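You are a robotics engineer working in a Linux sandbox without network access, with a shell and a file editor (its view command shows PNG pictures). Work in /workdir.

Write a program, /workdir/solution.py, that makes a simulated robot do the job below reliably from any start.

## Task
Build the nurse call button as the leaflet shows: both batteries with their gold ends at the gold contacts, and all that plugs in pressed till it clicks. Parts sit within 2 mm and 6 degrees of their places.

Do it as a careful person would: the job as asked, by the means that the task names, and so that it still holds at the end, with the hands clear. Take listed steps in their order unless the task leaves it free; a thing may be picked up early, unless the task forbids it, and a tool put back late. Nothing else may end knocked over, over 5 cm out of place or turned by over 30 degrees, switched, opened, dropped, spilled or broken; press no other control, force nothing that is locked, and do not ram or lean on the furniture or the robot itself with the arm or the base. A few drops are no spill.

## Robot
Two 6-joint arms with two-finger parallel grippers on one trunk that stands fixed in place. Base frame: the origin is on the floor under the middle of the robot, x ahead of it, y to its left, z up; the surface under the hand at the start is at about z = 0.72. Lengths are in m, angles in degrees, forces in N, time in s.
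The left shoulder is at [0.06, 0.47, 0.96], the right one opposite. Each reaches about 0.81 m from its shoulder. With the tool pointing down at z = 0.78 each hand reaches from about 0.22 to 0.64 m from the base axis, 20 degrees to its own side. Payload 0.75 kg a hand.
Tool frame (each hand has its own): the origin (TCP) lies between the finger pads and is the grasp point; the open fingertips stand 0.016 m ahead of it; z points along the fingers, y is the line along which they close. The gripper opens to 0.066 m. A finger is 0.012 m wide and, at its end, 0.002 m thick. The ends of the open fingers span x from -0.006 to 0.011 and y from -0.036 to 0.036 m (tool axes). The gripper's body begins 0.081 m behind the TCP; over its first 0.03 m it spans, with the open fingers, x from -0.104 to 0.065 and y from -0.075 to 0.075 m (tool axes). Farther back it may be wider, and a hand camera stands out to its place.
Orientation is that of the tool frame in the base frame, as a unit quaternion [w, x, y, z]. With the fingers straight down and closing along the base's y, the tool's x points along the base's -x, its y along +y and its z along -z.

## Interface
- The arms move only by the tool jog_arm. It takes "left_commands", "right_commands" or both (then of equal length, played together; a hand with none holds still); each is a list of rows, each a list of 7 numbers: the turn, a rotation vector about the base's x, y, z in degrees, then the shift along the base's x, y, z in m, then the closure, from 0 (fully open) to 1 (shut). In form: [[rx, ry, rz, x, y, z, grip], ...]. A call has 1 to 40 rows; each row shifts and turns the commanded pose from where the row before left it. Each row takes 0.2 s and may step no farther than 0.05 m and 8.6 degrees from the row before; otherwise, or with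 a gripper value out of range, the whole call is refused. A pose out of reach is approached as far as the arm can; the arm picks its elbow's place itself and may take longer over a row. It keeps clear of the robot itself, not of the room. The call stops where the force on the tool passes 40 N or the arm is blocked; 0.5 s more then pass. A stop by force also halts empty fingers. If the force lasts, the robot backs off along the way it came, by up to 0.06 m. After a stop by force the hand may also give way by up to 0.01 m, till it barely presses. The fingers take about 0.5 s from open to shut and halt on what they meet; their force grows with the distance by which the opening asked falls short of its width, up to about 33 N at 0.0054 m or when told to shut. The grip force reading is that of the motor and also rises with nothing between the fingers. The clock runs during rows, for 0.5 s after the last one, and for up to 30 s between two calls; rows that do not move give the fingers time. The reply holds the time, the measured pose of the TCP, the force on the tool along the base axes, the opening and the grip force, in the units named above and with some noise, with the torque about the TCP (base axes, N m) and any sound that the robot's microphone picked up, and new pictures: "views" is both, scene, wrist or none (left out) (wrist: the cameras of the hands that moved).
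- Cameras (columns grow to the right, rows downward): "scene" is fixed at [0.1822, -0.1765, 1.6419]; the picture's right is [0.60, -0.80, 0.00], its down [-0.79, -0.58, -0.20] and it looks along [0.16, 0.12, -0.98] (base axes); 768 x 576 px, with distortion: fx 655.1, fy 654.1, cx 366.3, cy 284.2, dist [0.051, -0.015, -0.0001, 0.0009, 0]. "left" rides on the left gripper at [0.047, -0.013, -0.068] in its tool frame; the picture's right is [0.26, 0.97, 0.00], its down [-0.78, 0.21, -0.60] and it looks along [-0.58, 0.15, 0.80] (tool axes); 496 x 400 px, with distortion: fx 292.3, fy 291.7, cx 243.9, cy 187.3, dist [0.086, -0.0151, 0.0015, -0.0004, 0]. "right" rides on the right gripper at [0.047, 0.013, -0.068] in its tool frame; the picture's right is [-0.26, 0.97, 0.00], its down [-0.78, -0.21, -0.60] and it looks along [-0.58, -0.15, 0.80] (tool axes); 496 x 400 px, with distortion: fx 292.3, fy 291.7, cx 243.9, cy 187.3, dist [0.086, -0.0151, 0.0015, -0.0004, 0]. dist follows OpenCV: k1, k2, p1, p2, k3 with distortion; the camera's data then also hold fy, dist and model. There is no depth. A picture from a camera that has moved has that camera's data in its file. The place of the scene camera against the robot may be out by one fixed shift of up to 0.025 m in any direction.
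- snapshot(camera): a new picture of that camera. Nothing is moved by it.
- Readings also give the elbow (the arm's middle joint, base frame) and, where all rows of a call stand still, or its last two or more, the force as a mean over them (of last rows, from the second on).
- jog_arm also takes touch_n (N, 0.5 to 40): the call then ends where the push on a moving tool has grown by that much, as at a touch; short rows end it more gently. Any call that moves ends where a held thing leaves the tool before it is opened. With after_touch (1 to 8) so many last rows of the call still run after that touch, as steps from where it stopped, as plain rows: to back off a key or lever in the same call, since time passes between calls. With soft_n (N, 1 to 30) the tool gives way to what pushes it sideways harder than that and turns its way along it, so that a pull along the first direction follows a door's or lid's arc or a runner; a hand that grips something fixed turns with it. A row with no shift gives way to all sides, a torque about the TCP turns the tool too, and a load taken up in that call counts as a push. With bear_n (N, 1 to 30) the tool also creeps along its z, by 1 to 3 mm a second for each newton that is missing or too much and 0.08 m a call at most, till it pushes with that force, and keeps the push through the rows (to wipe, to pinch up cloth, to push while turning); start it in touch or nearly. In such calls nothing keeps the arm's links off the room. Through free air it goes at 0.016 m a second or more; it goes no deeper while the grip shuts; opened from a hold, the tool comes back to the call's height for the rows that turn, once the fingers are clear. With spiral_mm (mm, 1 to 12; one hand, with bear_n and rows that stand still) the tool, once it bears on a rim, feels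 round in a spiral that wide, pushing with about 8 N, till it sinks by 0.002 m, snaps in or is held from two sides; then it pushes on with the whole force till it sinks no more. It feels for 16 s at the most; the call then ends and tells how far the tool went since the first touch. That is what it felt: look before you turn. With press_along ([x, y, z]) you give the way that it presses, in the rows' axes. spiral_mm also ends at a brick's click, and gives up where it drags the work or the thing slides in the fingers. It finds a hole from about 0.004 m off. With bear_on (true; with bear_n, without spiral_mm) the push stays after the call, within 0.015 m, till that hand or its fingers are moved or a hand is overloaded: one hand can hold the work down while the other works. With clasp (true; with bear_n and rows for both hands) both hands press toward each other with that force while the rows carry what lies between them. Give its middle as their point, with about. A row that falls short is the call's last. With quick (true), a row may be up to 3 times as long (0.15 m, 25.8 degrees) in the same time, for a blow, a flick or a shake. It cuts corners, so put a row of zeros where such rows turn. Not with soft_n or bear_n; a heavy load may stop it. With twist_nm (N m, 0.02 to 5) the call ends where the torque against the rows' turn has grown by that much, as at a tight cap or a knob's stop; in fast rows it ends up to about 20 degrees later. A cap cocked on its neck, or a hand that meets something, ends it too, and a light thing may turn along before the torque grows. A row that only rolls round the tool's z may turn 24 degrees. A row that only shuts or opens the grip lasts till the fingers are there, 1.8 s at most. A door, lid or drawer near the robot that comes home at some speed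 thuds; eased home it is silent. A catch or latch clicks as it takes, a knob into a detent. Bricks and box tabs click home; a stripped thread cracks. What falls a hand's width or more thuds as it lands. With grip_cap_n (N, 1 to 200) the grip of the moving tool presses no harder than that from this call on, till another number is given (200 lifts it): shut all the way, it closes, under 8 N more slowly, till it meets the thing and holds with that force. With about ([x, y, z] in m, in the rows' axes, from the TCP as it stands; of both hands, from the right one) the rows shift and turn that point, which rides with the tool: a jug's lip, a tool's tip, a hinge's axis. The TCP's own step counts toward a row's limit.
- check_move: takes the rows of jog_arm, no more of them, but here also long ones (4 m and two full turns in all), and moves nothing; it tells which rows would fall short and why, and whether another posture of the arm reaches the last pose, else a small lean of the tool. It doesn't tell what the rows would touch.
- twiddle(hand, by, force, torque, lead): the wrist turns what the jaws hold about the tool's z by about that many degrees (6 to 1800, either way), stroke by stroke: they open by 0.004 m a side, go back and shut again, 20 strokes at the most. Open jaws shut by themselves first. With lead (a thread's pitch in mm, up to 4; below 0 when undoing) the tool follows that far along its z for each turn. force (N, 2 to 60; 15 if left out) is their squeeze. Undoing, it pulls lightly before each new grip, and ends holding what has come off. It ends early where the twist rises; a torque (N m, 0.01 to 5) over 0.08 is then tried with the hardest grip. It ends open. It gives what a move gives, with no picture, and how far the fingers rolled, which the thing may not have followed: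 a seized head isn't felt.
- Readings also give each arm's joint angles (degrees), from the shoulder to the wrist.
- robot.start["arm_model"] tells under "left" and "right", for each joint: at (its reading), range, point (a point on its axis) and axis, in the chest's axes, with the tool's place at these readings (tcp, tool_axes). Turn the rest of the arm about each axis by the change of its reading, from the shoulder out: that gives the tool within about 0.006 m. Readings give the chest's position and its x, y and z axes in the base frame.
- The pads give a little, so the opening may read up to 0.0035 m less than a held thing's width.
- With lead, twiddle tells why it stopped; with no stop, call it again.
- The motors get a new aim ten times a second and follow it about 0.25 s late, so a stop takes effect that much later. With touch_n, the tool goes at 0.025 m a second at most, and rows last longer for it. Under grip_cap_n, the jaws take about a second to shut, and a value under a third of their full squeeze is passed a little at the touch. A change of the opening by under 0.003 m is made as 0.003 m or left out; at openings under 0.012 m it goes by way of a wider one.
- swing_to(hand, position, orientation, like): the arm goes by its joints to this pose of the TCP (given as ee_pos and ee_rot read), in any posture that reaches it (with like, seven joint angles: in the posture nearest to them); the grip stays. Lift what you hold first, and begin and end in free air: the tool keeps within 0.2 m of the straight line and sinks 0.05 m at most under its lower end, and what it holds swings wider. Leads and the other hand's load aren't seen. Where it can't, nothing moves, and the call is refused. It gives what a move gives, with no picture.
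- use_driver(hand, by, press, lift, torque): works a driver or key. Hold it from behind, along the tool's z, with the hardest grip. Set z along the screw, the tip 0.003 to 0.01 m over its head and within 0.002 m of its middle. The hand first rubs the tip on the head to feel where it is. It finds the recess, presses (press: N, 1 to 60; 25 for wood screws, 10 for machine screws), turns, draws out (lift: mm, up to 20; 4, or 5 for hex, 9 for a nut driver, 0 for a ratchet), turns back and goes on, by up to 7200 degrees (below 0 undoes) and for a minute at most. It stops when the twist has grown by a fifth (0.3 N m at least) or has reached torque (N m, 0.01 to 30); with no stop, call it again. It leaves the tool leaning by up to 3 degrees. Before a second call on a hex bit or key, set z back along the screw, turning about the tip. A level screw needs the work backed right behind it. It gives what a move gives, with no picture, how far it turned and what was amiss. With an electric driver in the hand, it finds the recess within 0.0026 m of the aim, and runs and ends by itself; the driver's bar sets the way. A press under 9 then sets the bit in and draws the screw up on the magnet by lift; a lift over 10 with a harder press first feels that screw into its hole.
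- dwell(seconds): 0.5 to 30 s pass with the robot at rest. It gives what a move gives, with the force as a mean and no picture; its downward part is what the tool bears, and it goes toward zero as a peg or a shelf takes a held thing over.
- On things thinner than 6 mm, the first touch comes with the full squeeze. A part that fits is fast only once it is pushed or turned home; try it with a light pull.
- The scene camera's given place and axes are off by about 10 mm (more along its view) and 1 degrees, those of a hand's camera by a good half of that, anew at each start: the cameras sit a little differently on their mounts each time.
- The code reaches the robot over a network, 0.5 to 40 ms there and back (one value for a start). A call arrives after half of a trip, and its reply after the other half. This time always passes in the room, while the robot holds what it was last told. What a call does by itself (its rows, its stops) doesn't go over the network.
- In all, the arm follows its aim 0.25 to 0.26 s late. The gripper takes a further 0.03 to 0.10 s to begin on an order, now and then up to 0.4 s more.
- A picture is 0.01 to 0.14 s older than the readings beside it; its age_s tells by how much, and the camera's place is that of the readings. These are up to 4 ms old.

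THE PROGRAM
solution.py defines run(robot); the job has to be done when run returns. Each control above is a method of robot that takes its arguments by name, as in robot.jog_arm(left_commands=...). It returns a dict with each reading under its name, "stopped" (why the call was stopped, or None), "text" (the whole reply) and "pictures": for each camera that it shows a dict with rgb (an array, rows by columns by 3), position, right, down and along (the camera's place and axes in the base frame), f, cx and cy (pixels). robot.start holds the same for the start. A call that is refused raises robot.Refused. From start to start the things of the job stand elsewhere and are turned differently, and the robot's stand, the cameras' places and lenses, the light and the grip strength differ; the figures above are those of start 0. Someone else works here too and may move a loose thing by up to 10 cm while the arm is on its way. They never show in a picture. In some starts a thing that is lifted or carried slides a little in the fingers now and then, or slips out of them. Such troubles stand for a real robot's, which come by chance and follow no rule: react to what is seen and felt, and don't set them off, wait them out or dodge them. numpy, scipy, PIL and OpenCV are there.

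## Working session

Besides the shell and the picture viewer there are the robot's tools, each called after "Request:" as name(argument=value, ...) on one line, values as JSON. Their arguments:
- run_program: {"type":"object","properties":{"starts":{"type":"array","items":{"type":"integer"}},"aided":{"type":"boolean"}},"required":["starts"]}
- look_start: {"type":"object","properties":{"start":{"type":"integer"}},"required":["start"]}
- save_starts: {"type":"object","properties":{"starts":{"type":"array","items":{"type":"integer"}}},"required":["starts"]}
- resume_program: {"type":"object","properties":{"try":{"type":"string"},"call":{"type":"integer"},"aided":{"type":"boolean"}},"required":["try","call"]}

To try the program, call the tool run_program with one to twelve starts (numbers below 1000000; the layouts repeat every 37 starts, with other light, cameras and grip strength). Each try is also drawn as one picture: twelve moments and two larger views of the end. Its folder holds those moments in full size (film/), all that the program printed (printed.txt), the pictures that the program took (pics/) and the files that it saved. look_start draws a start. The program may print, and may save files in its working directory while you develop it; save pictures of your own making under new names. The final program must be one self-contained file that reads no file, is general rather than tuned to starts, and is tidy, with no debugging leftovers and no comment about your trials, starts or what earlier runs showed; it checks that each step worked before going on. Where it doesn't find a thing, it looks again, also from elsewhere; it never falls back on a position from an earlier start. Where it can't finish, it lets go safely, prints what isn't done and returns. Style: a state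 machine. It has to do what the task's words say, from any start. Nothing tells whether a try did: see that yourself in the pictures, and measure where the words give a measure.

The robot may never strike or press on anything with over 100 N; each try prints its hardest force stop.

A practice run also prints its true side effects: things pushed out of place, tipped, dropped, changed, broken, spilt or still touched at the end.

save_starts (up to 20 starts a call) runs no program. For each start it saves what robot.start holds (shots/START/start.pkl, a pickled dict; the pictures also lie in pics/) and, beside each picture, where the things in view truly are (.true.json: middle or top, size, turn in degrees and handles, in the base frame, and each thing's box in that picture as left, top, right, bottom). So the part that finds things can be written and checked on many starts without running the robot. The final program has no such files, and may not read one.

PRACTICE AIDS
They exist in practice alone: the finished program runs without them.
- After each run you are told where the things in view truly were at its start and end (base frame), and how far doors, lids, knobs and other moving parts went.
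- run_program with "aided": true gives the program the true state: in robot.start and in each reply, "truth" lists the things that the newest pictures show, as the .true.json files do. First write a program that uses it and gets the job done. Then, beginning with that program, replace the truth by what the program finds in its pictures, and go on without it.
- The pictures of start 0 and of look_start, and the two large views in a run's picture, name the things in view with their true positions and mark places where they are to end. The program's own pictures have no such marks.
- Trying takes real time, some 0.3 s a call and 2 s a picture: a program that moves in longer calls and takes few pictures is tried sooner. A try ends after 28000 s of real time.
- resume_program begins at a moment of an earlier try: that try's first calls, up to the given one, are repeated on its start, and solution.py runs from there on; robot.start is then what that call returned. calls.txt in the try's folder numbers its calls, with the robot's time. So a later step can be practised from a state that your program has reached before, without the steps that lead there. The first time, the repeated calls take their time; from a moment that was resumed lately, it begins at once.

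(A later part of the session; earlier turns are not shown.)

```bash
cd /workdir && ls -la . src && wc -l src/*.py && cat src/a_base.py src/b_shapes.py
```

```text
.:
total 120944
drwxr-xr-x  8 agent agent     4096 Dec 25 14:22 .
drwxr-xr-x 22 root  root      4096 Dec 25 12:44 ..
-rw-r--r--  1 agent agent      588 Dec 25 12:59 an1.py
-rw-r--r--  1 agent agent      953 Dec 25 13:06 an2.py
-rw-r--r--  1 agent agent     1496 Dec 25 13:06 an3.py
-rw-r--r--  1 agent agent 67255712 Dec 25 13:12 cal1.pkl
-rw-r--r--  1 agent agent     1700 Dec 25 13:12 cal1.py
-rw-r--r--  1 agent agent     2480 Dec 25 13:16 cal2.py
-rw-r--r--  1 agent agent     4758 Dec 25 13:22 cal3.pkl
-rw-r--r--  1 agent agent     3176 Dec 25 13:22 cal3.py
-rw-r--r--  1 agent agent   377234 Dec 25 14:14 col.pkl
-rw-r--r--  1 agent agent      706 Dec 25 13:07 crop.py
-rw-r--r--  1 agent agent     2694 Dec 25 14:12 dev.py
-rw-r--r--  1 agent agent     1773 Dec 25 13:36 devlog.py
-rw-r--r--  1 agent agent     1375 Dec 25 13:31 dims.py
-rw-r--r--  1 agent agent     5964 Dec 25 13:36 exp1.py
-rw-r--r--  1 agent agent     1448 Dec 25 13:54 exp2.py
-rw-r--r--  1 agent agent     1042 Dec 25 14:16 exp3.py
-rw-r--r--  1 agent agent     1476 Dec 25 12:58 kin.py
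-rw-r--r--  1 agent agent     1570 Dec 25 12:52 lib0.py
-rw-r--r--  1 agent agent     3357 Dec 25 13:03 lib1.py
-rw-r--r--  1 agent agent      742 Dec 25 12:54 mont.py
-rw-r--r--  1 agent agent 56014313 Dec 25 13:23 parts.pkl
drwxr-xr-x  2 agent agent     4096 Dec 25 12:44 pics
-rw-r--r--  1 agent agent     1310 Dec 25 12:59 plot.py
-rw-r--r--  1 agent agent     1283 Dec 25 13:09 rect.py
drwxr-xr-x 22 agent agent     4096 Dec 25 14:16 runs
drwxr-xr-x 39 agent agent     4096 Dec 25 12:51 shots
-rw-r--r--  1 agent agent    49324 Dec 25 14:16 solution.py
drwxr-xr-x  2 agent agent     4096 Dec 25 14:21 src
drwxr-xr-x  3 agent agent     4096 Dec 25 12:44 start0
-rw-r--r--  1 agent agent     1168 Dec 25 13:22 t.py
-rw-r--r--  1 agent agent     1291 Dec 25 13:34 t2.py
-rw-r--r--  1 agent agent      338 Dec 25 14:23 t3.py
-rw-r--r--  1 agent agent      402 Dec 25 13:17 truth.py
drwxr-xr-x  2 agent agent     4096 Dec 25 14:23 v

src:
total 88
drwxr-xr-x 2 agent agent  4096 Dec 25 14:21 .
drwxr-xr-x 8 agent agent  4096 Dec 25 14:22 ..
-rw-r--r-- 1 agent agent  1517 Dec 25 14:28 a_base.py
-rw-r--r-- 1 agent agent  8467 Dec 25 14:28 b_shapes.py
-rw-r--r-- 1 agent agent  4766 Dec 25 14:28 c_models.py
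-rw-r--r-- 1 agent agent 11927 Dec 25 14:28 d_view.py
-rw-r--r-- 1 agent agent  2687 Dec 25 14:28 e_belief.py
-rw-r--r-- 1 agent agent 11357 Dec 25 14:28 f_arm.py
-rw-r--r-- 1 agent agent  4433 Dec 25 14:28 g_parts.py
-rw-r--r-- 1 agent agent  6793 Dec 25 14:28 h_scene.py
-rw-r--r-- 1 agent agent  1677 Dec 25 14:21 i_find.py
-rw-r--r-- 1 agent agent  5332 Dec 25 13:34 j_plan.py
   74 src/a_base.py
  172 src/b_shapes.py
   85 src/c_models.py
  196 src/d_view.py
   62 src/e_belief.py
  229 src/f_arm.py
   73 src/g_parts.py
  139 src/h_scene.py
   29 src/i_find.py
  118 src/j_plan.py
 1177 total
import functools

import cv2
import numpy as np
from scipy.spatial.transform import Rotation

MM = 0.001
DEG = np.pi / 180
UP = np.array([0.0, 0.0, 1.0])


# ---------------------------------------------------------------- poses (4 x 4 matrices)

def pose(place=(0, 0, 0), turn=None):
    T = np.eye(4)
    T[:3, 3] = place
    if turn is not None:
        T[:3, :3] = turn
    return T


def rotation(vector):
    return cv2.Rodrigues(np.asarray(vector, float))[0]


def rot_x(angle):
    return rotation((angle, 0, 0))


def rot_y(angle):
    return rotation((0, angle, 0))


def rot_z(angle):
    return rotation((0, 0, angle))


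def rotvec(R):
    return Rotation.from_matrix(R[:3, :3]).as_rotvec()


def inv(T):
    return pose(-T[:3, :3].T @ T[:3, 3], T[:3, :3].T)


def apply(T, points):
    return np.asarray(points) @ T[:3, :3].T + T[:3, 3]


def nudge(T, step):
    """T shifted by step[:3] and turned about its own origin by step[3:], in the outer frame's axes."""
    return pose(T[:3, 3] + step[:3], rotation(step[3:]) @ T[:3, :3])


def raised(T, height):
    return pose(T[:3, 3] + UP * height, T[:3, :3])


def gap(A, B):
    """The step that nudges B onto A."""
    return np.r_[A[:3, 3] - B[:3, 3], rotvec(A[:3, :3] @ B[:3, :3].T)]


def norm(v):
    return np.linalg.norm(v, axis=-1)


def unit(v):
    return v / np.maximum(np.linalg.norm(v, axis=-1, keepdims=True), 1e-12)


def tilt(T):
    """The angle between a pose's z and the vertical."""
    return np.arccos(np.clip(T[..., 2, 2], -1, 1))


# ---------------------------------------------------------------- shapes

# Each paint's usual colour, then its tints against the work board's: the least and most brightness, red against
# green with its spread, blue against yellow with its spread.
COLOURS = {
    "purple": ((84, 78, 142), (-1.3, 0.6, 0.00, 0.045, 0.00, 0.07)),
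    "table": ((160, 130, 118), (-1.2, 1.0, 0.10, 0.035, -0.63, 0.07)),
    "white": ((165, 166, 182), (-0.4, 1.4, -0.04, 0.05, -0.35, 0.10)),
    "cream": ((160, 155, 145), (-0.5, 1.2, -0.02, 0.06, -0.48, 0.11)),
    "grey": ((95, 95, 104), (-1.2, 1.5, -0.03, 0.06, -0.38, 0.12)),
    "black": ((26, 26, 33), (-4.0, -0.7, -0.05, 0.07, -0.28, 0.11)),
    "hole": ((30, 30, 45), (-4.0, -0.3, -0.03, 0.30, -0.30, 0.30)),
    "green": ((22, 92, 60), (-1.5, 0.5, -0.95, 0.28, -0.29, 0.15)),
    "gold": ((125, 92, 22), (-1.3, 0.9, 0.24, 0.10, -1.50, 0.30)),
    "blue": ((22, 50, 140), (-1.6, 0.5, -0.45, 0.18, 0.58, 0.22)),
    "red": ((140, 20, 28), (-1.9, 0.3, 1.45, 0.40, -1.10, 0.32)),
    "orange": ((175, 78, 18), (-1.4, 0.5, 0.67, 0.14, -1.85, 0.42)),
}
PAINT = {name: k for k, name in enumerate(COLOURS)}
LOG_COLOUR = np.log(np.array([colour for colour, _ in COLOURS.values()]) + 12)
TINTS = np.array([tint for _, tint in COLOURS.values()], np.float32)
BOX, CYLINDER, BALL = range(3)
PLAIN, MUTE, DRAWN, HOLLOW, SHINY = range(5)
CUBE = np.array([(x, y, z) for x in (-1, 1) for y in (-1, 1) for z in (-1, 1)], float)
FACES = [np.flatnonzero(CUBE[:, axis] == side) for axis in range(3) for side in (-1, 1)]
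EDGES = [(*np.intersect1d(FACES[f], FACES[g]), f, g) for f in range(6) for g in range(f // 2 * 2 + 2, 6)]


class Solid:
    """A box (tapered if `corners` are given), an upright cylinder or an ellipsoid, given in mm.

    The style tells how it shows: PLAIN by its outline, MUTE too faintly to be tracked, DRAWN as a thin printed
    line, HOLLOW as the dark opening of a hole, SHINY by all its edges with any contrast.
    """

    def __init__(self, kind, colour, centre, size, style=PLAIN, turn=None, corners=CUBE):
        self.kind, self.paint, self.style, self.corners = kind, PAINT[colour], style, corners
        self.frame = pose(np.array(centre) * MM, turn)
        self.half = np.array(size) * MM / 2
        faces = np.array([corners[face] for face in {BOX: FACES, CYLINDER: FACES[4:], BALL: FACES[4:]}[kind]])
        normals = unit(np.cross(faces[:, 1] - faces[:, 0], faces[:, 2] - faces[:, 0]))
        self.normals = normals * np.sign((normals * (faces[:, 0] - corners.mean(0))).sum(1))[:, None]
        self.levels = (self.normals * faces[:, 0]).sum(1)


def box(colour, x, y, z, length, width, style=PLAIN):
    return Solid(BOX, colour, (x, y, (z[0] + z[1]) / 2), (length, width, z[1] - z[0]), style)


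def disc(colour, x, y, z, diameter, style=PLAIN):
    return Solid(CYLINDER, colour, (x, y, (z[0] + z[1]) / 2), (diameter, diameter, z[1] - z[0]), style)


def dome(colour, z, height, diameter):
    return Solid(BALL, colour, (0, 0, z), (diameter, diameter, 2 * height))


def wedge(colour, corners, style=PLAIN):
    low, high = corners.min(0), corners.max(0)
    return Solid(BOX, colour, (low + high) / 2, high - low, style, corners=(2 * corners - low - high) / (high - low))


def outline(solid, eye, spacing):
    """Points and tangents, in the solid's unit coordinates, on the edges and limbs that `eye` may see."""
    eye = apply(inv(solid.frame), eye) / solid.half
    front = solid.normals @ eye > solid.levels
    points, tangents = [np.zeros((0, 3))], [np.zeros((0, 3))]

    def steps(length):
        n = int(np.clip(length / spacing, 1, 60))
        return (np.arange(n)[:, None] + 0.5) / n

    def add_line(start, way):
        length = norm(way * solid.half)
        if length > 1.2 * MM:
            points.append(start + steps(length) * way)
            tangents.append(np.broadcast_to(way, points[-1].shape))

    if solid.kind == BOX:
        for a, b, f, g in EDGES:
            if front[f] != front[g] or (solid.style == SHINY and front[f]):
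                add_line(solid.corners[a], solid.corners[b] - solid.corners[a])
        return np.vstack(points), np.vstack(tangents)
    angle = 2 * np.pi * steps(max(2 * np.pi * solid.half[0], 10 * spacing))
    ring, rim = np.c_[np.cos(angle), np.sin(angle), 0 * angle], np.c_[-np.sin(angle), np.cos(angle), 0 * angle]
    if solid.kind == BALL:
        far = norm(eye)
        side = unit(np.cross(eye, np.eye(3)[np.argmin(np.abs(eye))]))
        plane = np.array([side, np.cross(eye / far, side), eye / far])
        return ring @ plane * np.sqrt(1 - far ** -2) + eye / far ** 2, rim @ plane
    for end, seen in zip((-1, 1), front):
        keep = ((ring @ eye > 1) != seen) != (solid.style == HOLLOW)
        points.append(ring[keep] + end * UP)
        tangents.append(rim[keep])
    far = norm(eye[:2])
    if far > 1 and solid.style != HOLLOW:
        for a in np.arctan2(eye[1], eye[0]) + np.array([-1, 1]) * np.arccos(1 / far):
            add_line(np.array([np.cos(a), np.sin(a), -1]), 2 * UP)
    return np.vstack(points), np.vstack(tangents)


def cast(bodies, eye, rays):
    """For each unit ray from `eye`: how far the first solid is, its paint and its body's number.

    A body is a list of solids with a pose.
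    """
    depth = np.full(len(rays), np.inf)
    paint, owner = np.full(len(rays), -1), np.full(len(rays), -1)
    for number, (solids, T) in enumerate(bodies):
        for solid in solids:
            frame = T @ solid.frame
            to_centre = frame[:3, 3] - eye
            near = np.flatnonzero(to_centre @ to_centre - (rays @ to_centre) ** 2 < solid.half @ solid.half)
            if solid.style == DRAWN or not len(near):
                continue
            o = -to_centre @ frame[:3, :3] / solid.half
            d = rays[near] @ frame[:3, :3] / solid.half + 1e-9
            slope = solid.normals @ d.T
            meet = (solid.levels - solid.normals @ o)[:, None] / slope
            enter, leave = np.where(slope < 0, meet, 0).max(0), np.where(slope > 0, meet, np.inf).min(0)
            if solid.kind != BOX:
                o, d = o[:solid.kind + 1], d[:, :solid.kind + 1]
                a, b = (d * d).sum(1), d @ o
                root = np.sqrt(np.maximum(b * b - a * (o @ o - 1), 0))
                first, last = (-b - root) / a, (-b + root) / a
                if solid.style == HOLLOW:
                    leave = np.where((first < enter) & (last > leave), leave, 0)
                else:
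                    enter, leave = np.maximum(enter, first), np.minimum(leave, last)
            hit = (enter < leave) & (enter < depth[near])
            depth[near[hit]], paint[near[hit]], owner[near[hit]] = enter[hit], solid.paint, number
    return depth, paint, owner


def distances(bodies, points, within=0.02):
    """How far each point is from the bodies, negative inside; exact up to `within`."""
    result = np.full(len(points), within)
    low, high = points.min(0) - within, points.max(0) + within
    for solids, T in bodies:
        for solid in solids:
            frame = T @ solid.frame
            extent = np.abs(frame[:3, :3]) @ solid.half
            if solid.style in (DRAWN, HOLLOW) or (frame[:3, 3] + extent < low).any() or (frame[:3, 3] - extent > high).any():
                continue
            p = np.abs((points - frame[:3, 3]) @ frame[:3, :3])
            if solid.kind == BALL:
                far = norm(p / solid.half)
                result = np.minimum(result, (far - 1) * far / np.maximum(norm(p / solid.half ** 2), 1e-9))
                continue
            out = p - solid.half if solid.kind == BOX else np.c_[norm(p[:, :2]), p[:, 2]] - solid.half[1:]
            result = np.minimum(result, norm(np.maximum(out, 0)) + np.minimum(out.max(1), 0))
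    return result


def skin(solids, spacing):
    """Points spread over the solids' surfaces."""
    points = []
    for solid in solids:
        if solid.style in (DRAWN, HOLLOW):
            continue
        grid = np.meshgrid(*[np.linspace(-1, 1, int(2 * half / spacing) + 2) for half in solid.half])
        p = np.stack(grid, -1).reshape(-1, 3)
        p = p[np.abs(p).max(1) == 1]
        if solid.kind == BOX:
            p = ((1 + p[:, None] * CUBE) / 2).prod(2) @ solid.corners
        else:
            bent = p[:, :solid.kind + 1]
            bent[:] = unit(bent) * np.abs(bent).max(1, keepdims=True)
        points.append(apply(solid.frame, p * solid.half))
    return np.vstack(points)
```

```bash
cd /workdir && cat src/c_models.py src/d_view.py src/e_belief.py
```

```text
# ---------------------------------------------------------------- the things of the job
# The work board's frame lies on its top under the middle of the nest: x runs toward the battery end, y toward the
# leaflet, z up. Each part's frame lies under the middle of its foot. Sizes are in mm.

PLATE, BOARD_TOP, COVER_TOP = 5.0, 2.0, 27.0
TABLE_HEIGHT, MAT_THICKNESS = 0.72, 9.0
MAT = [box("purple", 0, -50, (-MAT_THICKNESS, 0), 580, 270),
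       box("table", 0, 540, (-40, -MAT_THICKNESS), 2000, 1500, MUTE), box("grey", 0, 0, (-740, -729), 5000, 5000, MUTE),
       box("purple", 0, 0, (0, 3), 182, 70, MUTE),
       box("purple", -185, 35, (0, 8), 70, 26, MUTE),
       *[box("purple", 165, y, (0, 4), 10, 3, MUTE) for y in (-43, -27, 27, 43)]]
LEAFLET = [Solid(BOX, "white", (0, 0, 124), (420, 3, 326), turn=rot_x(-36 * DEG))]
LEAFLET_PLACE = np.array([0, 187, 0]) * MM


def back_solids():
    solids = [box("white", 0, 0, (PLATE - 0.6, PLATE - 0.3), 170, 58)]
    for y in (-12, 12):
        solids += [disc("white", x, y, (PLATE, 10), 8, MUTE) for x in (-73, 15)]
        solids.append(box("white", -29, y, (PLATE, 10), 8, 8, MUTE))
    solids += [disc("white", x, 12, (PLATE, 16), 3.6, MUTE) for x in (-73, 15)]
    solids += [box("white", x, y, (PLATE, 11), 8, 3, MUTE) for x in (-78, 78) for y in (-24, 24)]
    for y in (-12.5, 12.5):
        solids.append(box("black", 53, y, (PLATE, 9.3), 39.7, 9.7))
        solids += [box("white", x, y, (9.3, 9.4), length, width) for x, length, width in
                   ((46.5, 6, 1.6), (59, 6, 1.6), (59, 1.6, 6))]
        solids += [box("black", x, y + side * 8.95, (PLATE, 16.3), 5.6, 2.8) for x in (38, 68) for side in (-1, 1)]
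        solids.append(box("gold", 80.2, y, (PLATE, 20.1), 2.4, 10))
        solids.append(box("grey", 25.8, y, (PLATE, 20.1), 2.4, 10, MUTE))
    return solids


def board_solids():
    top = BOARD_TOP
    post, ink = (top, top + 6), (top, top + 0.01)
    return [box("green", 0, 0, (0, top), 100, 36),
            *[disc("hole", x, 12, (top, top + 0.05), 4.6) for x in (-44, 44)],
            disc("gold", -35, 0, post, 5, MUTE), disc("white", -35, 0, ink, 15, DRAWN),
            disc("gold", -11, 0, post, 7, MUTE), disc("white", -11, 0, ink, 18, DRAWN),
            box("gold", 17, 0, post, 6, 6, MUTE), box("white", 17, 0, ink, 16, 16, DRAWN),
            box("gold", 40.5, -5, post, 4, 12, MUTE), box("white", 40.5, -5, ink, 14, 24, DRAWN)]


def rod(colour, x, diameter):
    return Solid(CYLINDER, colour, ((x[0] + x[1]) / 2, 0, 0), (diameter, diameter, x[1] - x[0]), turn=rot_y(90 * DEG))


BACK, BOARD = back_solids(), board_solids()
LAMP = [disc("white", 0, 0, (0, 9.6), 13), disc("cream", 0, 0, (9.6, 11.5), 7.4), disc("cream", 0, 0, (11.5, 14), 5, MUTE)]
BUZZER = [disc("black", 0, 0, (0, 12), 16), disc("grey", 0, 0, (12, 12.05), 2.8)]
SWITCH = [box("blue", 0, 0, (0, 11), 14, 14), disc("black", 0, 0, (11, 13.7), 6.3)]
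RADIO = [box("grey", 0, 0, (0, 12), 12, 20, SHINY), box("grey", 0, 0, (-0.05, 0), 5.4, 13.4, SHINY)]
BATTERY = [rod("blue", (-25, 10.1), 13.8), rod("gold", (10.1, 25), 13.8)]
COVER = [box("white", 0, 0, (0, COVER_TOP), 170, 57.5),
         disc("hole", -12, 0, (COVER_TOP - 2.1, COVER_TOP + 0.02), 24.5, HOLLOW),
         disc("hole", -64.3, 0, (COVER_TOP - 2.1, COVER_TOP + 0.02), 12, HOLLOW)]
LENS = [disc("red", 0, 0, (0, 5), 12), disc("red", 0, 0, (5, 14.9), 18), dome("red", 14.9, 2.1, 17.7)]
KEY = [disc("orange", 0, 0, (0, 7), 24), disc("orange", 0, 0, (7, 15), 36), dome("orange", 15, 2, 35.7)]


# ---------------------------------------------------------------- the hand, in its tool frame

WIDEST = 0.066
FINGERTIP = np.array([3.5, 0, 16]) * MM
FINGER_SECTIONS = np.array([  # z; x from, to; y from, to beyond half the opening
    (16, -1.5, 8.45, -0.08, 1.57), (-14, -12.2, 14.5, 2.9, 14.8), (-56, -28, 33, 6.5, 30)])
HAND_BODY = [box("black", -4, 0, (-108, -75), 52, 150, MUTE), box("black", -78, 0, (-135, -86), 50, 50, MUTE),
             box("black", 52, 0, (-92, -64), 28, 52, MUTE), box("black", 0, 0, (-250, -115), 75, 85, MUTE)]
HAND_BOUNDS = [box("black", 2.5, 0, (0, 16), 17, 72), box("black", -19.5, 0, (-111, -81), 169, 150)]

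# The robot's own platform, in the base frame: the hands must keep ahead of it or above it.
PLATFORM_FRONT, PLATFORM_TOP = 0.178, 0.872
PLATFORM = [box("grey", -30, 0, (780, 855), 400, 1200, MUTE)]


def finger_solids(opening):
    solids = []
    for side in (-1, 1):
        for k, style in enumerate((PLAIN, MUTE)):
            corners = [(section[1 + i], side * (opening / MM / 2 + section[3 + j]), section[0])
                       for i in (0, 1) for j in (0, 1) for section in FINGER_SECTIONS[k:k + 2]]
            solids.append(wedge("black", np.array(corners), style))
    return solids


# ---------------------------------------------------------------- pictures and fitting shapes to them

class View:
    """One picture with its lens, the camera's pose as best known, and what the fingers hide."""

    def __init__(self, picture):
        self.rgb = np.asarray(picture["rgb"])[..., :3].astype(np.float32)
        self.height, self.width = self.rgb.shape[:2]
        self.focal = np.array([picture["f"], picture.get("fy", picture["f"])])
        self.centre = np.array([picture["cx"], picture["cy"]])
        self.lens = np.array(picture.get("dist", np.zeros(5)), float)
        axes = np.array([picture["right"], picture["down"], picture["along"]]).T
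        self.read = pose(picture["position"], Rotation.from_matrix(axes).as_matrix())
        self.camera = self.read
        self.hidden = np.zeros((self.height, self.width), np.uint8)

    def project(self, points, camera=None):
        p = apply(inv(self.camera if camera is None else camera), points)
        x, y = np.moveaxis(np.clip(p[..., :2] / np.maximum(p[..., 2:], 1e-4), -1.6, 1.6), -1, 0)
        k1, k2, p1, p2 = self.lens[:4]
        r = x * x + y * y
        radial = 1 + k1 * r + k2 * r * r
        bent = (x * radial + 2 * p1 * x * y + p2 * (r + 2 * x * x), y * radial + p1 * (r + 2 * y * y) + 2 * p2 * x * y)
        return np.stack(bent, -1) * self.focal + self.centre

    def rays(self, pixels):
        K = np.array([[self.focal[0], 0, self.centre[0]], [0, self.focal[1], self.centre[1]], [0, 0, 1]])
        flat = cv2.undistortPoints(np.asarray(pixels, float).reshape(-1, 1, 2), K, self.lens)[:, 0]
        return unit(np.c_[flat, np.ones(len(flat))]) @ self.camera[:3, :3].T

    def shows(self, pixels, margin=2):
        u, v = np.moveaxis(np.rint(pixels).astype(int), -1, 0)
        inside = (u >= margin) & (u < self.width - margin) & (v >= margin) & (v < self.height - margin)
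        return inside & (self.hidden[np.clip(v, 0, self.height - 1), np.clip(u, 0, self.width - 1)] == 0)

    def sample(self, pixels, image=None):
        image = self.rgb if image is None else image
        return cv2.remap(image, pixels.astype(np.float32), None, cv2.INTER_LINEAR, borderMode=cv2.BORDER_REPLICATE)

    def sees(self, points, bodies, margin=8):
        """Which of the points lie in the picture with nothing before them."""
        ways = points - self.camera[:3, 3]
        clear = cast(bodies, self.camera[:3, 3], unit(ways))[0] > norm(ways) - 3 * MM
        return clear & (ways @ self.camera[:3, 2] > 0) & self.shows(self.project(points), margin)

    def render(self, bodies):
        """Every second pixel of every second row: where it is, and the point and the paint that it should show."""
        pixels = np.stack(np.meshgrid(np.arange(0.5, self.width, 2), np.arange(0.5, self.height, 2)), -1)
        rays, shape = self.rays(pixels), pixels.shape[:2]
        depth, paint, _ = cast(bodies, self.camera[:3, 3], rays)
        return pixels, (self.camera[:3, 3] + rays * np.minimum(depth, 9)[:, None]).reshape(*shape, 3), paint.reshape(shape)

    def hide(self, bodies):
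        met = (self.render(bodies)[2] >= 0).astype(np.uint8)
        self.hidden = cv2.dilate(cv2.resize(met, (self.width, self.height)), np.ones((7, 7)))

    def read_colours(self, bodies, purple):
        """Rates how unlike each paint each pixel is, from 0 to 1. The light is taken from the work board, whose tint
        is returned (`purple` where too little of it shows); work board and table are matched patch by patch."""
        pixels, points, paint = self.render(bodies)
        tint = tints(self.rgb)
        small, near = self.sample(pixels, tint), self.shows(pixels) & (norm(points - self.camera[:3, 3]) < 0.5)
        grounds = [cv2.erode((near & (paint == k)).astype(np.uint8), np.ones((3, 3))) > 0 for k in range(2)]
        if grounds[0].sum() > 2000:
            purple = np.median(small[grounds[0]], 0)
        grain, tint, small = (1.5 / np.exp(tint[..., 0])) ** 2, tint - purple, small - purple
        window = (int(0.035 * self.focal[0] / max(self.camera[2, 3] - TABLE_HEIGHT, 0.1)),) * 2
        self.unlike = np.zeros((len(TINTS), self.height, self.width), np.float32)
        for k, (dark, bright, *chroma) in enumerate(TINTS):
            usual, width = np.array(chroma[::2]), np.array(chroma[1::2])
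            if k < 2:
                weight = (grounds[k] & (norm((small[..., 1:] - usual) / width) < (3, 6)[k])).astype(np.float32)
                shift = cv2.blur((small[..., 1:] - usual) * weight[..., None], window) / (cv2.blur(weight, window) + 0.005)[..., None]
                usual = usual + cv2.resize(shift, (self.width, self.height))
            off = ((tint[..., 1:] - usual) ** 2 / (width ** 2 + grain[..., None])).sum(2)
            off += ((tint[..., 0] - np.clip(tint[..., 0], dark, bright)) / 0.2) ** 2
            self.unlike[k] = np.minimum(off / 10, 1)
        return purple

    def evidence(self, pixels, behind):
        """How much these pixels speak for each paint, from -1 to 1, against the paints expected `behind`."""
        u, v = np.moveaxis(np.rint(pixels).astype(int), -1, 0)
        u, v = np.clip(u, 0, self.width - 1), np.clip(v, 0, self.height - 1)
        unlike = self.unlike[:, v, u]
        return (np.minimum(unlike[:2].min(0), self.unlike[behind, v, u]) - unlike) * self.shows(pixels, 0)


class Edges:
    """Where the targets' outlines should show: points, picture normals and the colour step along each normal."""

    def __init__(self, view, targets, others, spacing):
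        eye = view.camera[:3, 3]
        found = [np.zeros((0, 9))]
        for solids, T in targets:
            for number, solid in enumerate(solids):
                if solid.style != MUTE:
                    frame = T @ solid.frame
                    far = max(norm(frame[:3, 3] - eye), 0.07)
                    p, t = outline(solid, apply(inv(T), eye), spacing * far / view.focal[0])
                    found.append(np.c_[apply(frame, p * solid.half), unit(t * solid.half) @ frame[:3, :3].T,
                                       np.tile((solid.paint, solid.style, number), (len(p), 1))])
        found = np.vstack(found)
        found = found[view.shows(view.project(found[:, :3]), 4) & ((found[:, :3] - eye) @ view.camera[:3, 2] > 0.02)]
        X, tangent, (own, style, number) = found[:, :3], found[:, 3:6], found[:, 6:].astype(int).T
        ray, far = unit(X - eye), norm(X - eye)
        across = unit(np.cross(ray, tangent)) / view.focal[0] * np.where(style == DRAWN, 2, 1.2)[:, None]
        depth, paint, _ = cast(targets + others, eye, unit(np.vstack([ray - across, ray + across])))
        depth, paint = depth.reshape(2, -1), paint.reshape(2, -1)
        keep = (depth.max(0) > far - np.where(style == HOLLOW, 9, 1.5) * MM) & (depth.min(0) < far + 4 * MM)
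        keep &= (paint >= 0).all(0) & (norm(np.cross(ray, tangent)) > 0.25)
        keep &= np.where(style == DRAWN, paint[0] == paint[1],
                         (paint == own).any(0) & ((paint[0] != paint[1]) | (style == SHINY)))
        step = LOG_COLOUR[np.where(style == DRAWN, own, paint[1])] - LOG_COLOUR[paint[0]]
        outward = np.where(style == DRAWN, 0, np.sign(depth[1].clip(0, 9) - depth[0].clip(0, 9)))
        self.points, self.step, self.style, self.solid = X[keep], step[keep], style[keep], number[keep]
        self.outward = (outward * (paint[0] != paint[1]))[keep]
        self.pixels = view.project(self.points)
        normal = unit(view.project(self.points + 1e-4 * tangent[keep]) - self.pixels)[:, ::-1] * (1, -1)
        beside = view.project(self.points + 0.1 * across[keep]) - self.pixels
        self.normals = normal * np.sign((normal * beside).sum(1))[:, None]

    def search(self, view, reach):
        """Looks along each normal for the expected step or line; returns its offset in pixels and its strength."""
        k = 2 if reach <= 6 else 1
        offsets = np.arange(-reach - 3, reach + 3.01, 1 / k)
        line = self.pixels[:, None] + offsets[:, None] * self.normals[:, None]
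        side = (self.normals[:, ::-1] * (1, -1))[:, None] * 1.2
        profile = (view.sample(line - side) + view.sample(line) + view.sample(line + side)) / 3
        logs, drawn = np.log(profile + 12), (self.style == DRAWN)[:, None]
        weight = self.step - 0.6 * self.step.mean(1, keepdims=True)
        weight /= np.maximum((weight * self.step).sum(1, keepdims=True), 0.04)
        level = (logs * weight[:, None]).sum(2)
        ridge = level - np.maximum(np.roll(level, 2 * k, 1), np.roll(level, -2 * k, 1))
        rise = np.where(drawn, ridge, np.roll(level, -k, 1) - np.roll(level, k, 1))
        contrast = 2 * norm(np.roll(logs, -k, 1) - np.roll(logs, k, 1)) - 0.08
        rise = np.minimum(np.where((self.style == SHINY)[:, None], contrast, rise), 1.5)
        rise[~view.shows(line, 0) | (np.abs(offsets) > reach)] = 0
        best = np.argmax(rise * (1 - 0.5 * (offsets / (reach + 1)) ** 2), 1)
        best = np.clip(best, 3 * k, len(offsets) - 1 - 3 * k)
        rows = np.arange(len(best))
        near = best[:, None] + np.arange(-2 * k, 2 * k + 1)
        colours = profile[rows[:, None], near]
        slope = (np.diff(colours, axis=1) * unit(colours[:, -1] - colours[:, 0])[:, None]).sum(2)
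        bright = (colours[:, 1:] + colours[:, :-1]).sum(2)
        peak = np.where(drawn, bright - bright.min(1, keepdims=True), slope)
        peak = np.maximum(peak - 0.4 * peak.max(1, keepdims=True), 0) + 1e-9
        return (peak * (offsets[near][:, 1:] - 0.5 / k)).sum(1) / peak.sum(1), rise[rows, best]


class Fit:
    """A fitted frame, what the picture alone says of it, and how many of the expected edge points were found."""

    def __init__(self, frame, information=np.zeros((6, 6)), found=0, expected=0):
        self.frame, self.information, self.found, self.expected = frame, information, found, expected
        self.support = found / max(expected, 1)


def fit(view, solids, others, frame, prior, reaches=(5, 3, 2), spacing=3.0, start=None):
    """Moves the solids' frame until their edges meet the picture's.

    `prior` is the information matrix that ties the frame to where it was; the search begins at `start`. A seventh
    unknown takes up how much blur swells or shrinks the whole outline.
    """
    current = frame if start is None else start
    tie = np.diag(np.full(7, 1 / 0.2 ** 2))
    tie[:6, :6] = prior
    for reach in reaches:
        edges = Edges(view, [(solids, current)], others, spacing)
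        X = edges.points
        if len(X) < 8:
            return Fit(current)
        offset, strength = edges.search(view, reach)
        pull = ((view.project(X + 1e-5 * np.eye(3)[:, None]) - edges.pixels) * edges.normals).sum(2).T / 1e-5
        J = np.c_[pull, np.cross(X - current[:3, 3], pull), edges.outward]
        trust = np.clip((strength - 0.08) / 0.25, 0, 1) / (0.5 ** 2 * max(1, len(X) / 40))
        away, change = np.r_[gap(current, frame), 0], np.zeros(7)
        for scale in np.geomspace(reach * 1.2, max(0.8, reach * 0.25), 6):
            weight = trust / (1 + ((offset - J @ change) / scale) ** 2) ** 2
            H = (J.T * weight) @ J
            change = np.linalg.solve(H + tie, J.T @ (weight * offset) - tie @ away)
        current = nudge(current, change[:6])
    found = (np.abs(offset - J @ change) < 1.2) & (strength > 0.15)
    return Fit(current, H[:6, :6] - np.outer(H[6, :6], H[6, :6]) / (H[6, 6] + tie[6, 6]), int(found.sum()), len(X))


def spread(shift, turn):
    """The covariance of independent errors: shifts in mm and turns in degrees, one or three of each."""
    return np.diag(np.r_[np.ones(3) * shift * MM, np.ones(3) * turn * DEG] ** 2)


def tints(rgb):
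    """Each pixel's brightness, red against green, and blue against yellow, as logarithms."""
    mix = np.array([[1 / 3, 1 / 3, 1 / 3], [1, -1, 0], [-0.5, -0.5, 1]], np.float32)
    return np.log(cv2.GaussianBlur(rgb, (0, 0), 0.8) + 4) @ mix.T


# ---------------------------------------------------------------- what is known, and how well

def moved(value, step):
    return nudge(value, step) if value.ndim == 2 else value + step


class Belief:
    """An extended Kalman filter over poses and joint errors, six numbers to a key."""

    def __init__(self):
        self.value, self.slot, self.cov = {}, {}, np.zeros((0, 0))

    def linearise(self, function, keys):
        """The pose that `function` gives now, and how it depends on the keys."""
        base, H = function(), np.zeros((6, len(self.cov)))
        for key in keys:
            kept = self.value[key]
            for i, step in enumerate(1e-5 * np.eye(6)):
                self.value[key] = moved(kept, step)
                H[:, self.slot[key].start + i] = gap(function(), base) / 1e-5
            self.value[key] = kept
        return base, H

    def define(self, key, function, keys, noise):
        """Makes `key` what `function` gives from `keys`, with new errors of covariance `noise`."""
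        if key not in self.slot:
            self.slot[key] = slice(len(self.cov), len(self.cov) + 6)
            self.cov = np.pad(self.cov, (0, 6))
        self.value[key], H = self.linearise(function, keys)
        slot, cross = self.slot[key], H @ self.cov
        self.cov[slot], self.cov[:, slot] = cross, cross.T
        self.cov[slot, slot] = cross @ H.T + noise

    def loosen(self, key, noise):
        self.cov[self.slot[key], self.slot[key]] += noise

    def fade(self, key, keep, sigma):
        """Lets an error that comes and goes forget all but the share `keep` of itself."""
        slot = self.slot[key]
        self.value[key] = self.value[key] * keep
        self.cov[slot] *= keep[:, None]
        self.cov[:, slot] *= keep
        self.loosen(key, np.diag((1 - keep ** 2) * sigma ** 2))

    def doubt(self, H, step, prior):
        """Widens the covariance along the errors that would explain a surprising measured `step`."""
        errors = self.cov @ H.T @ prior @ step
        self.cov += np.outer(errors, errors)

    def update(self, H, information, pull, floor):
        """Takes in a measurement in information form, trusted no better than the covariance `floor`."""
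        soften = np.linalg.inv(np.eye(6) + information @ floor)
        information, pull = soften @ information, soften @ pull
        cross = self.cov @ H.T
        gain = cross @ np.linalg.inv(np.eye(6) + information @ H @ cross)
        step = gain @ pull
        self.cov -= gain @ information @ cross.T
        self.cov = (self.cov + self.cov.T) / 2
        for key, slot in self.slot.items():
            self.value[key] = moved(self.value[key], step[slot])
```

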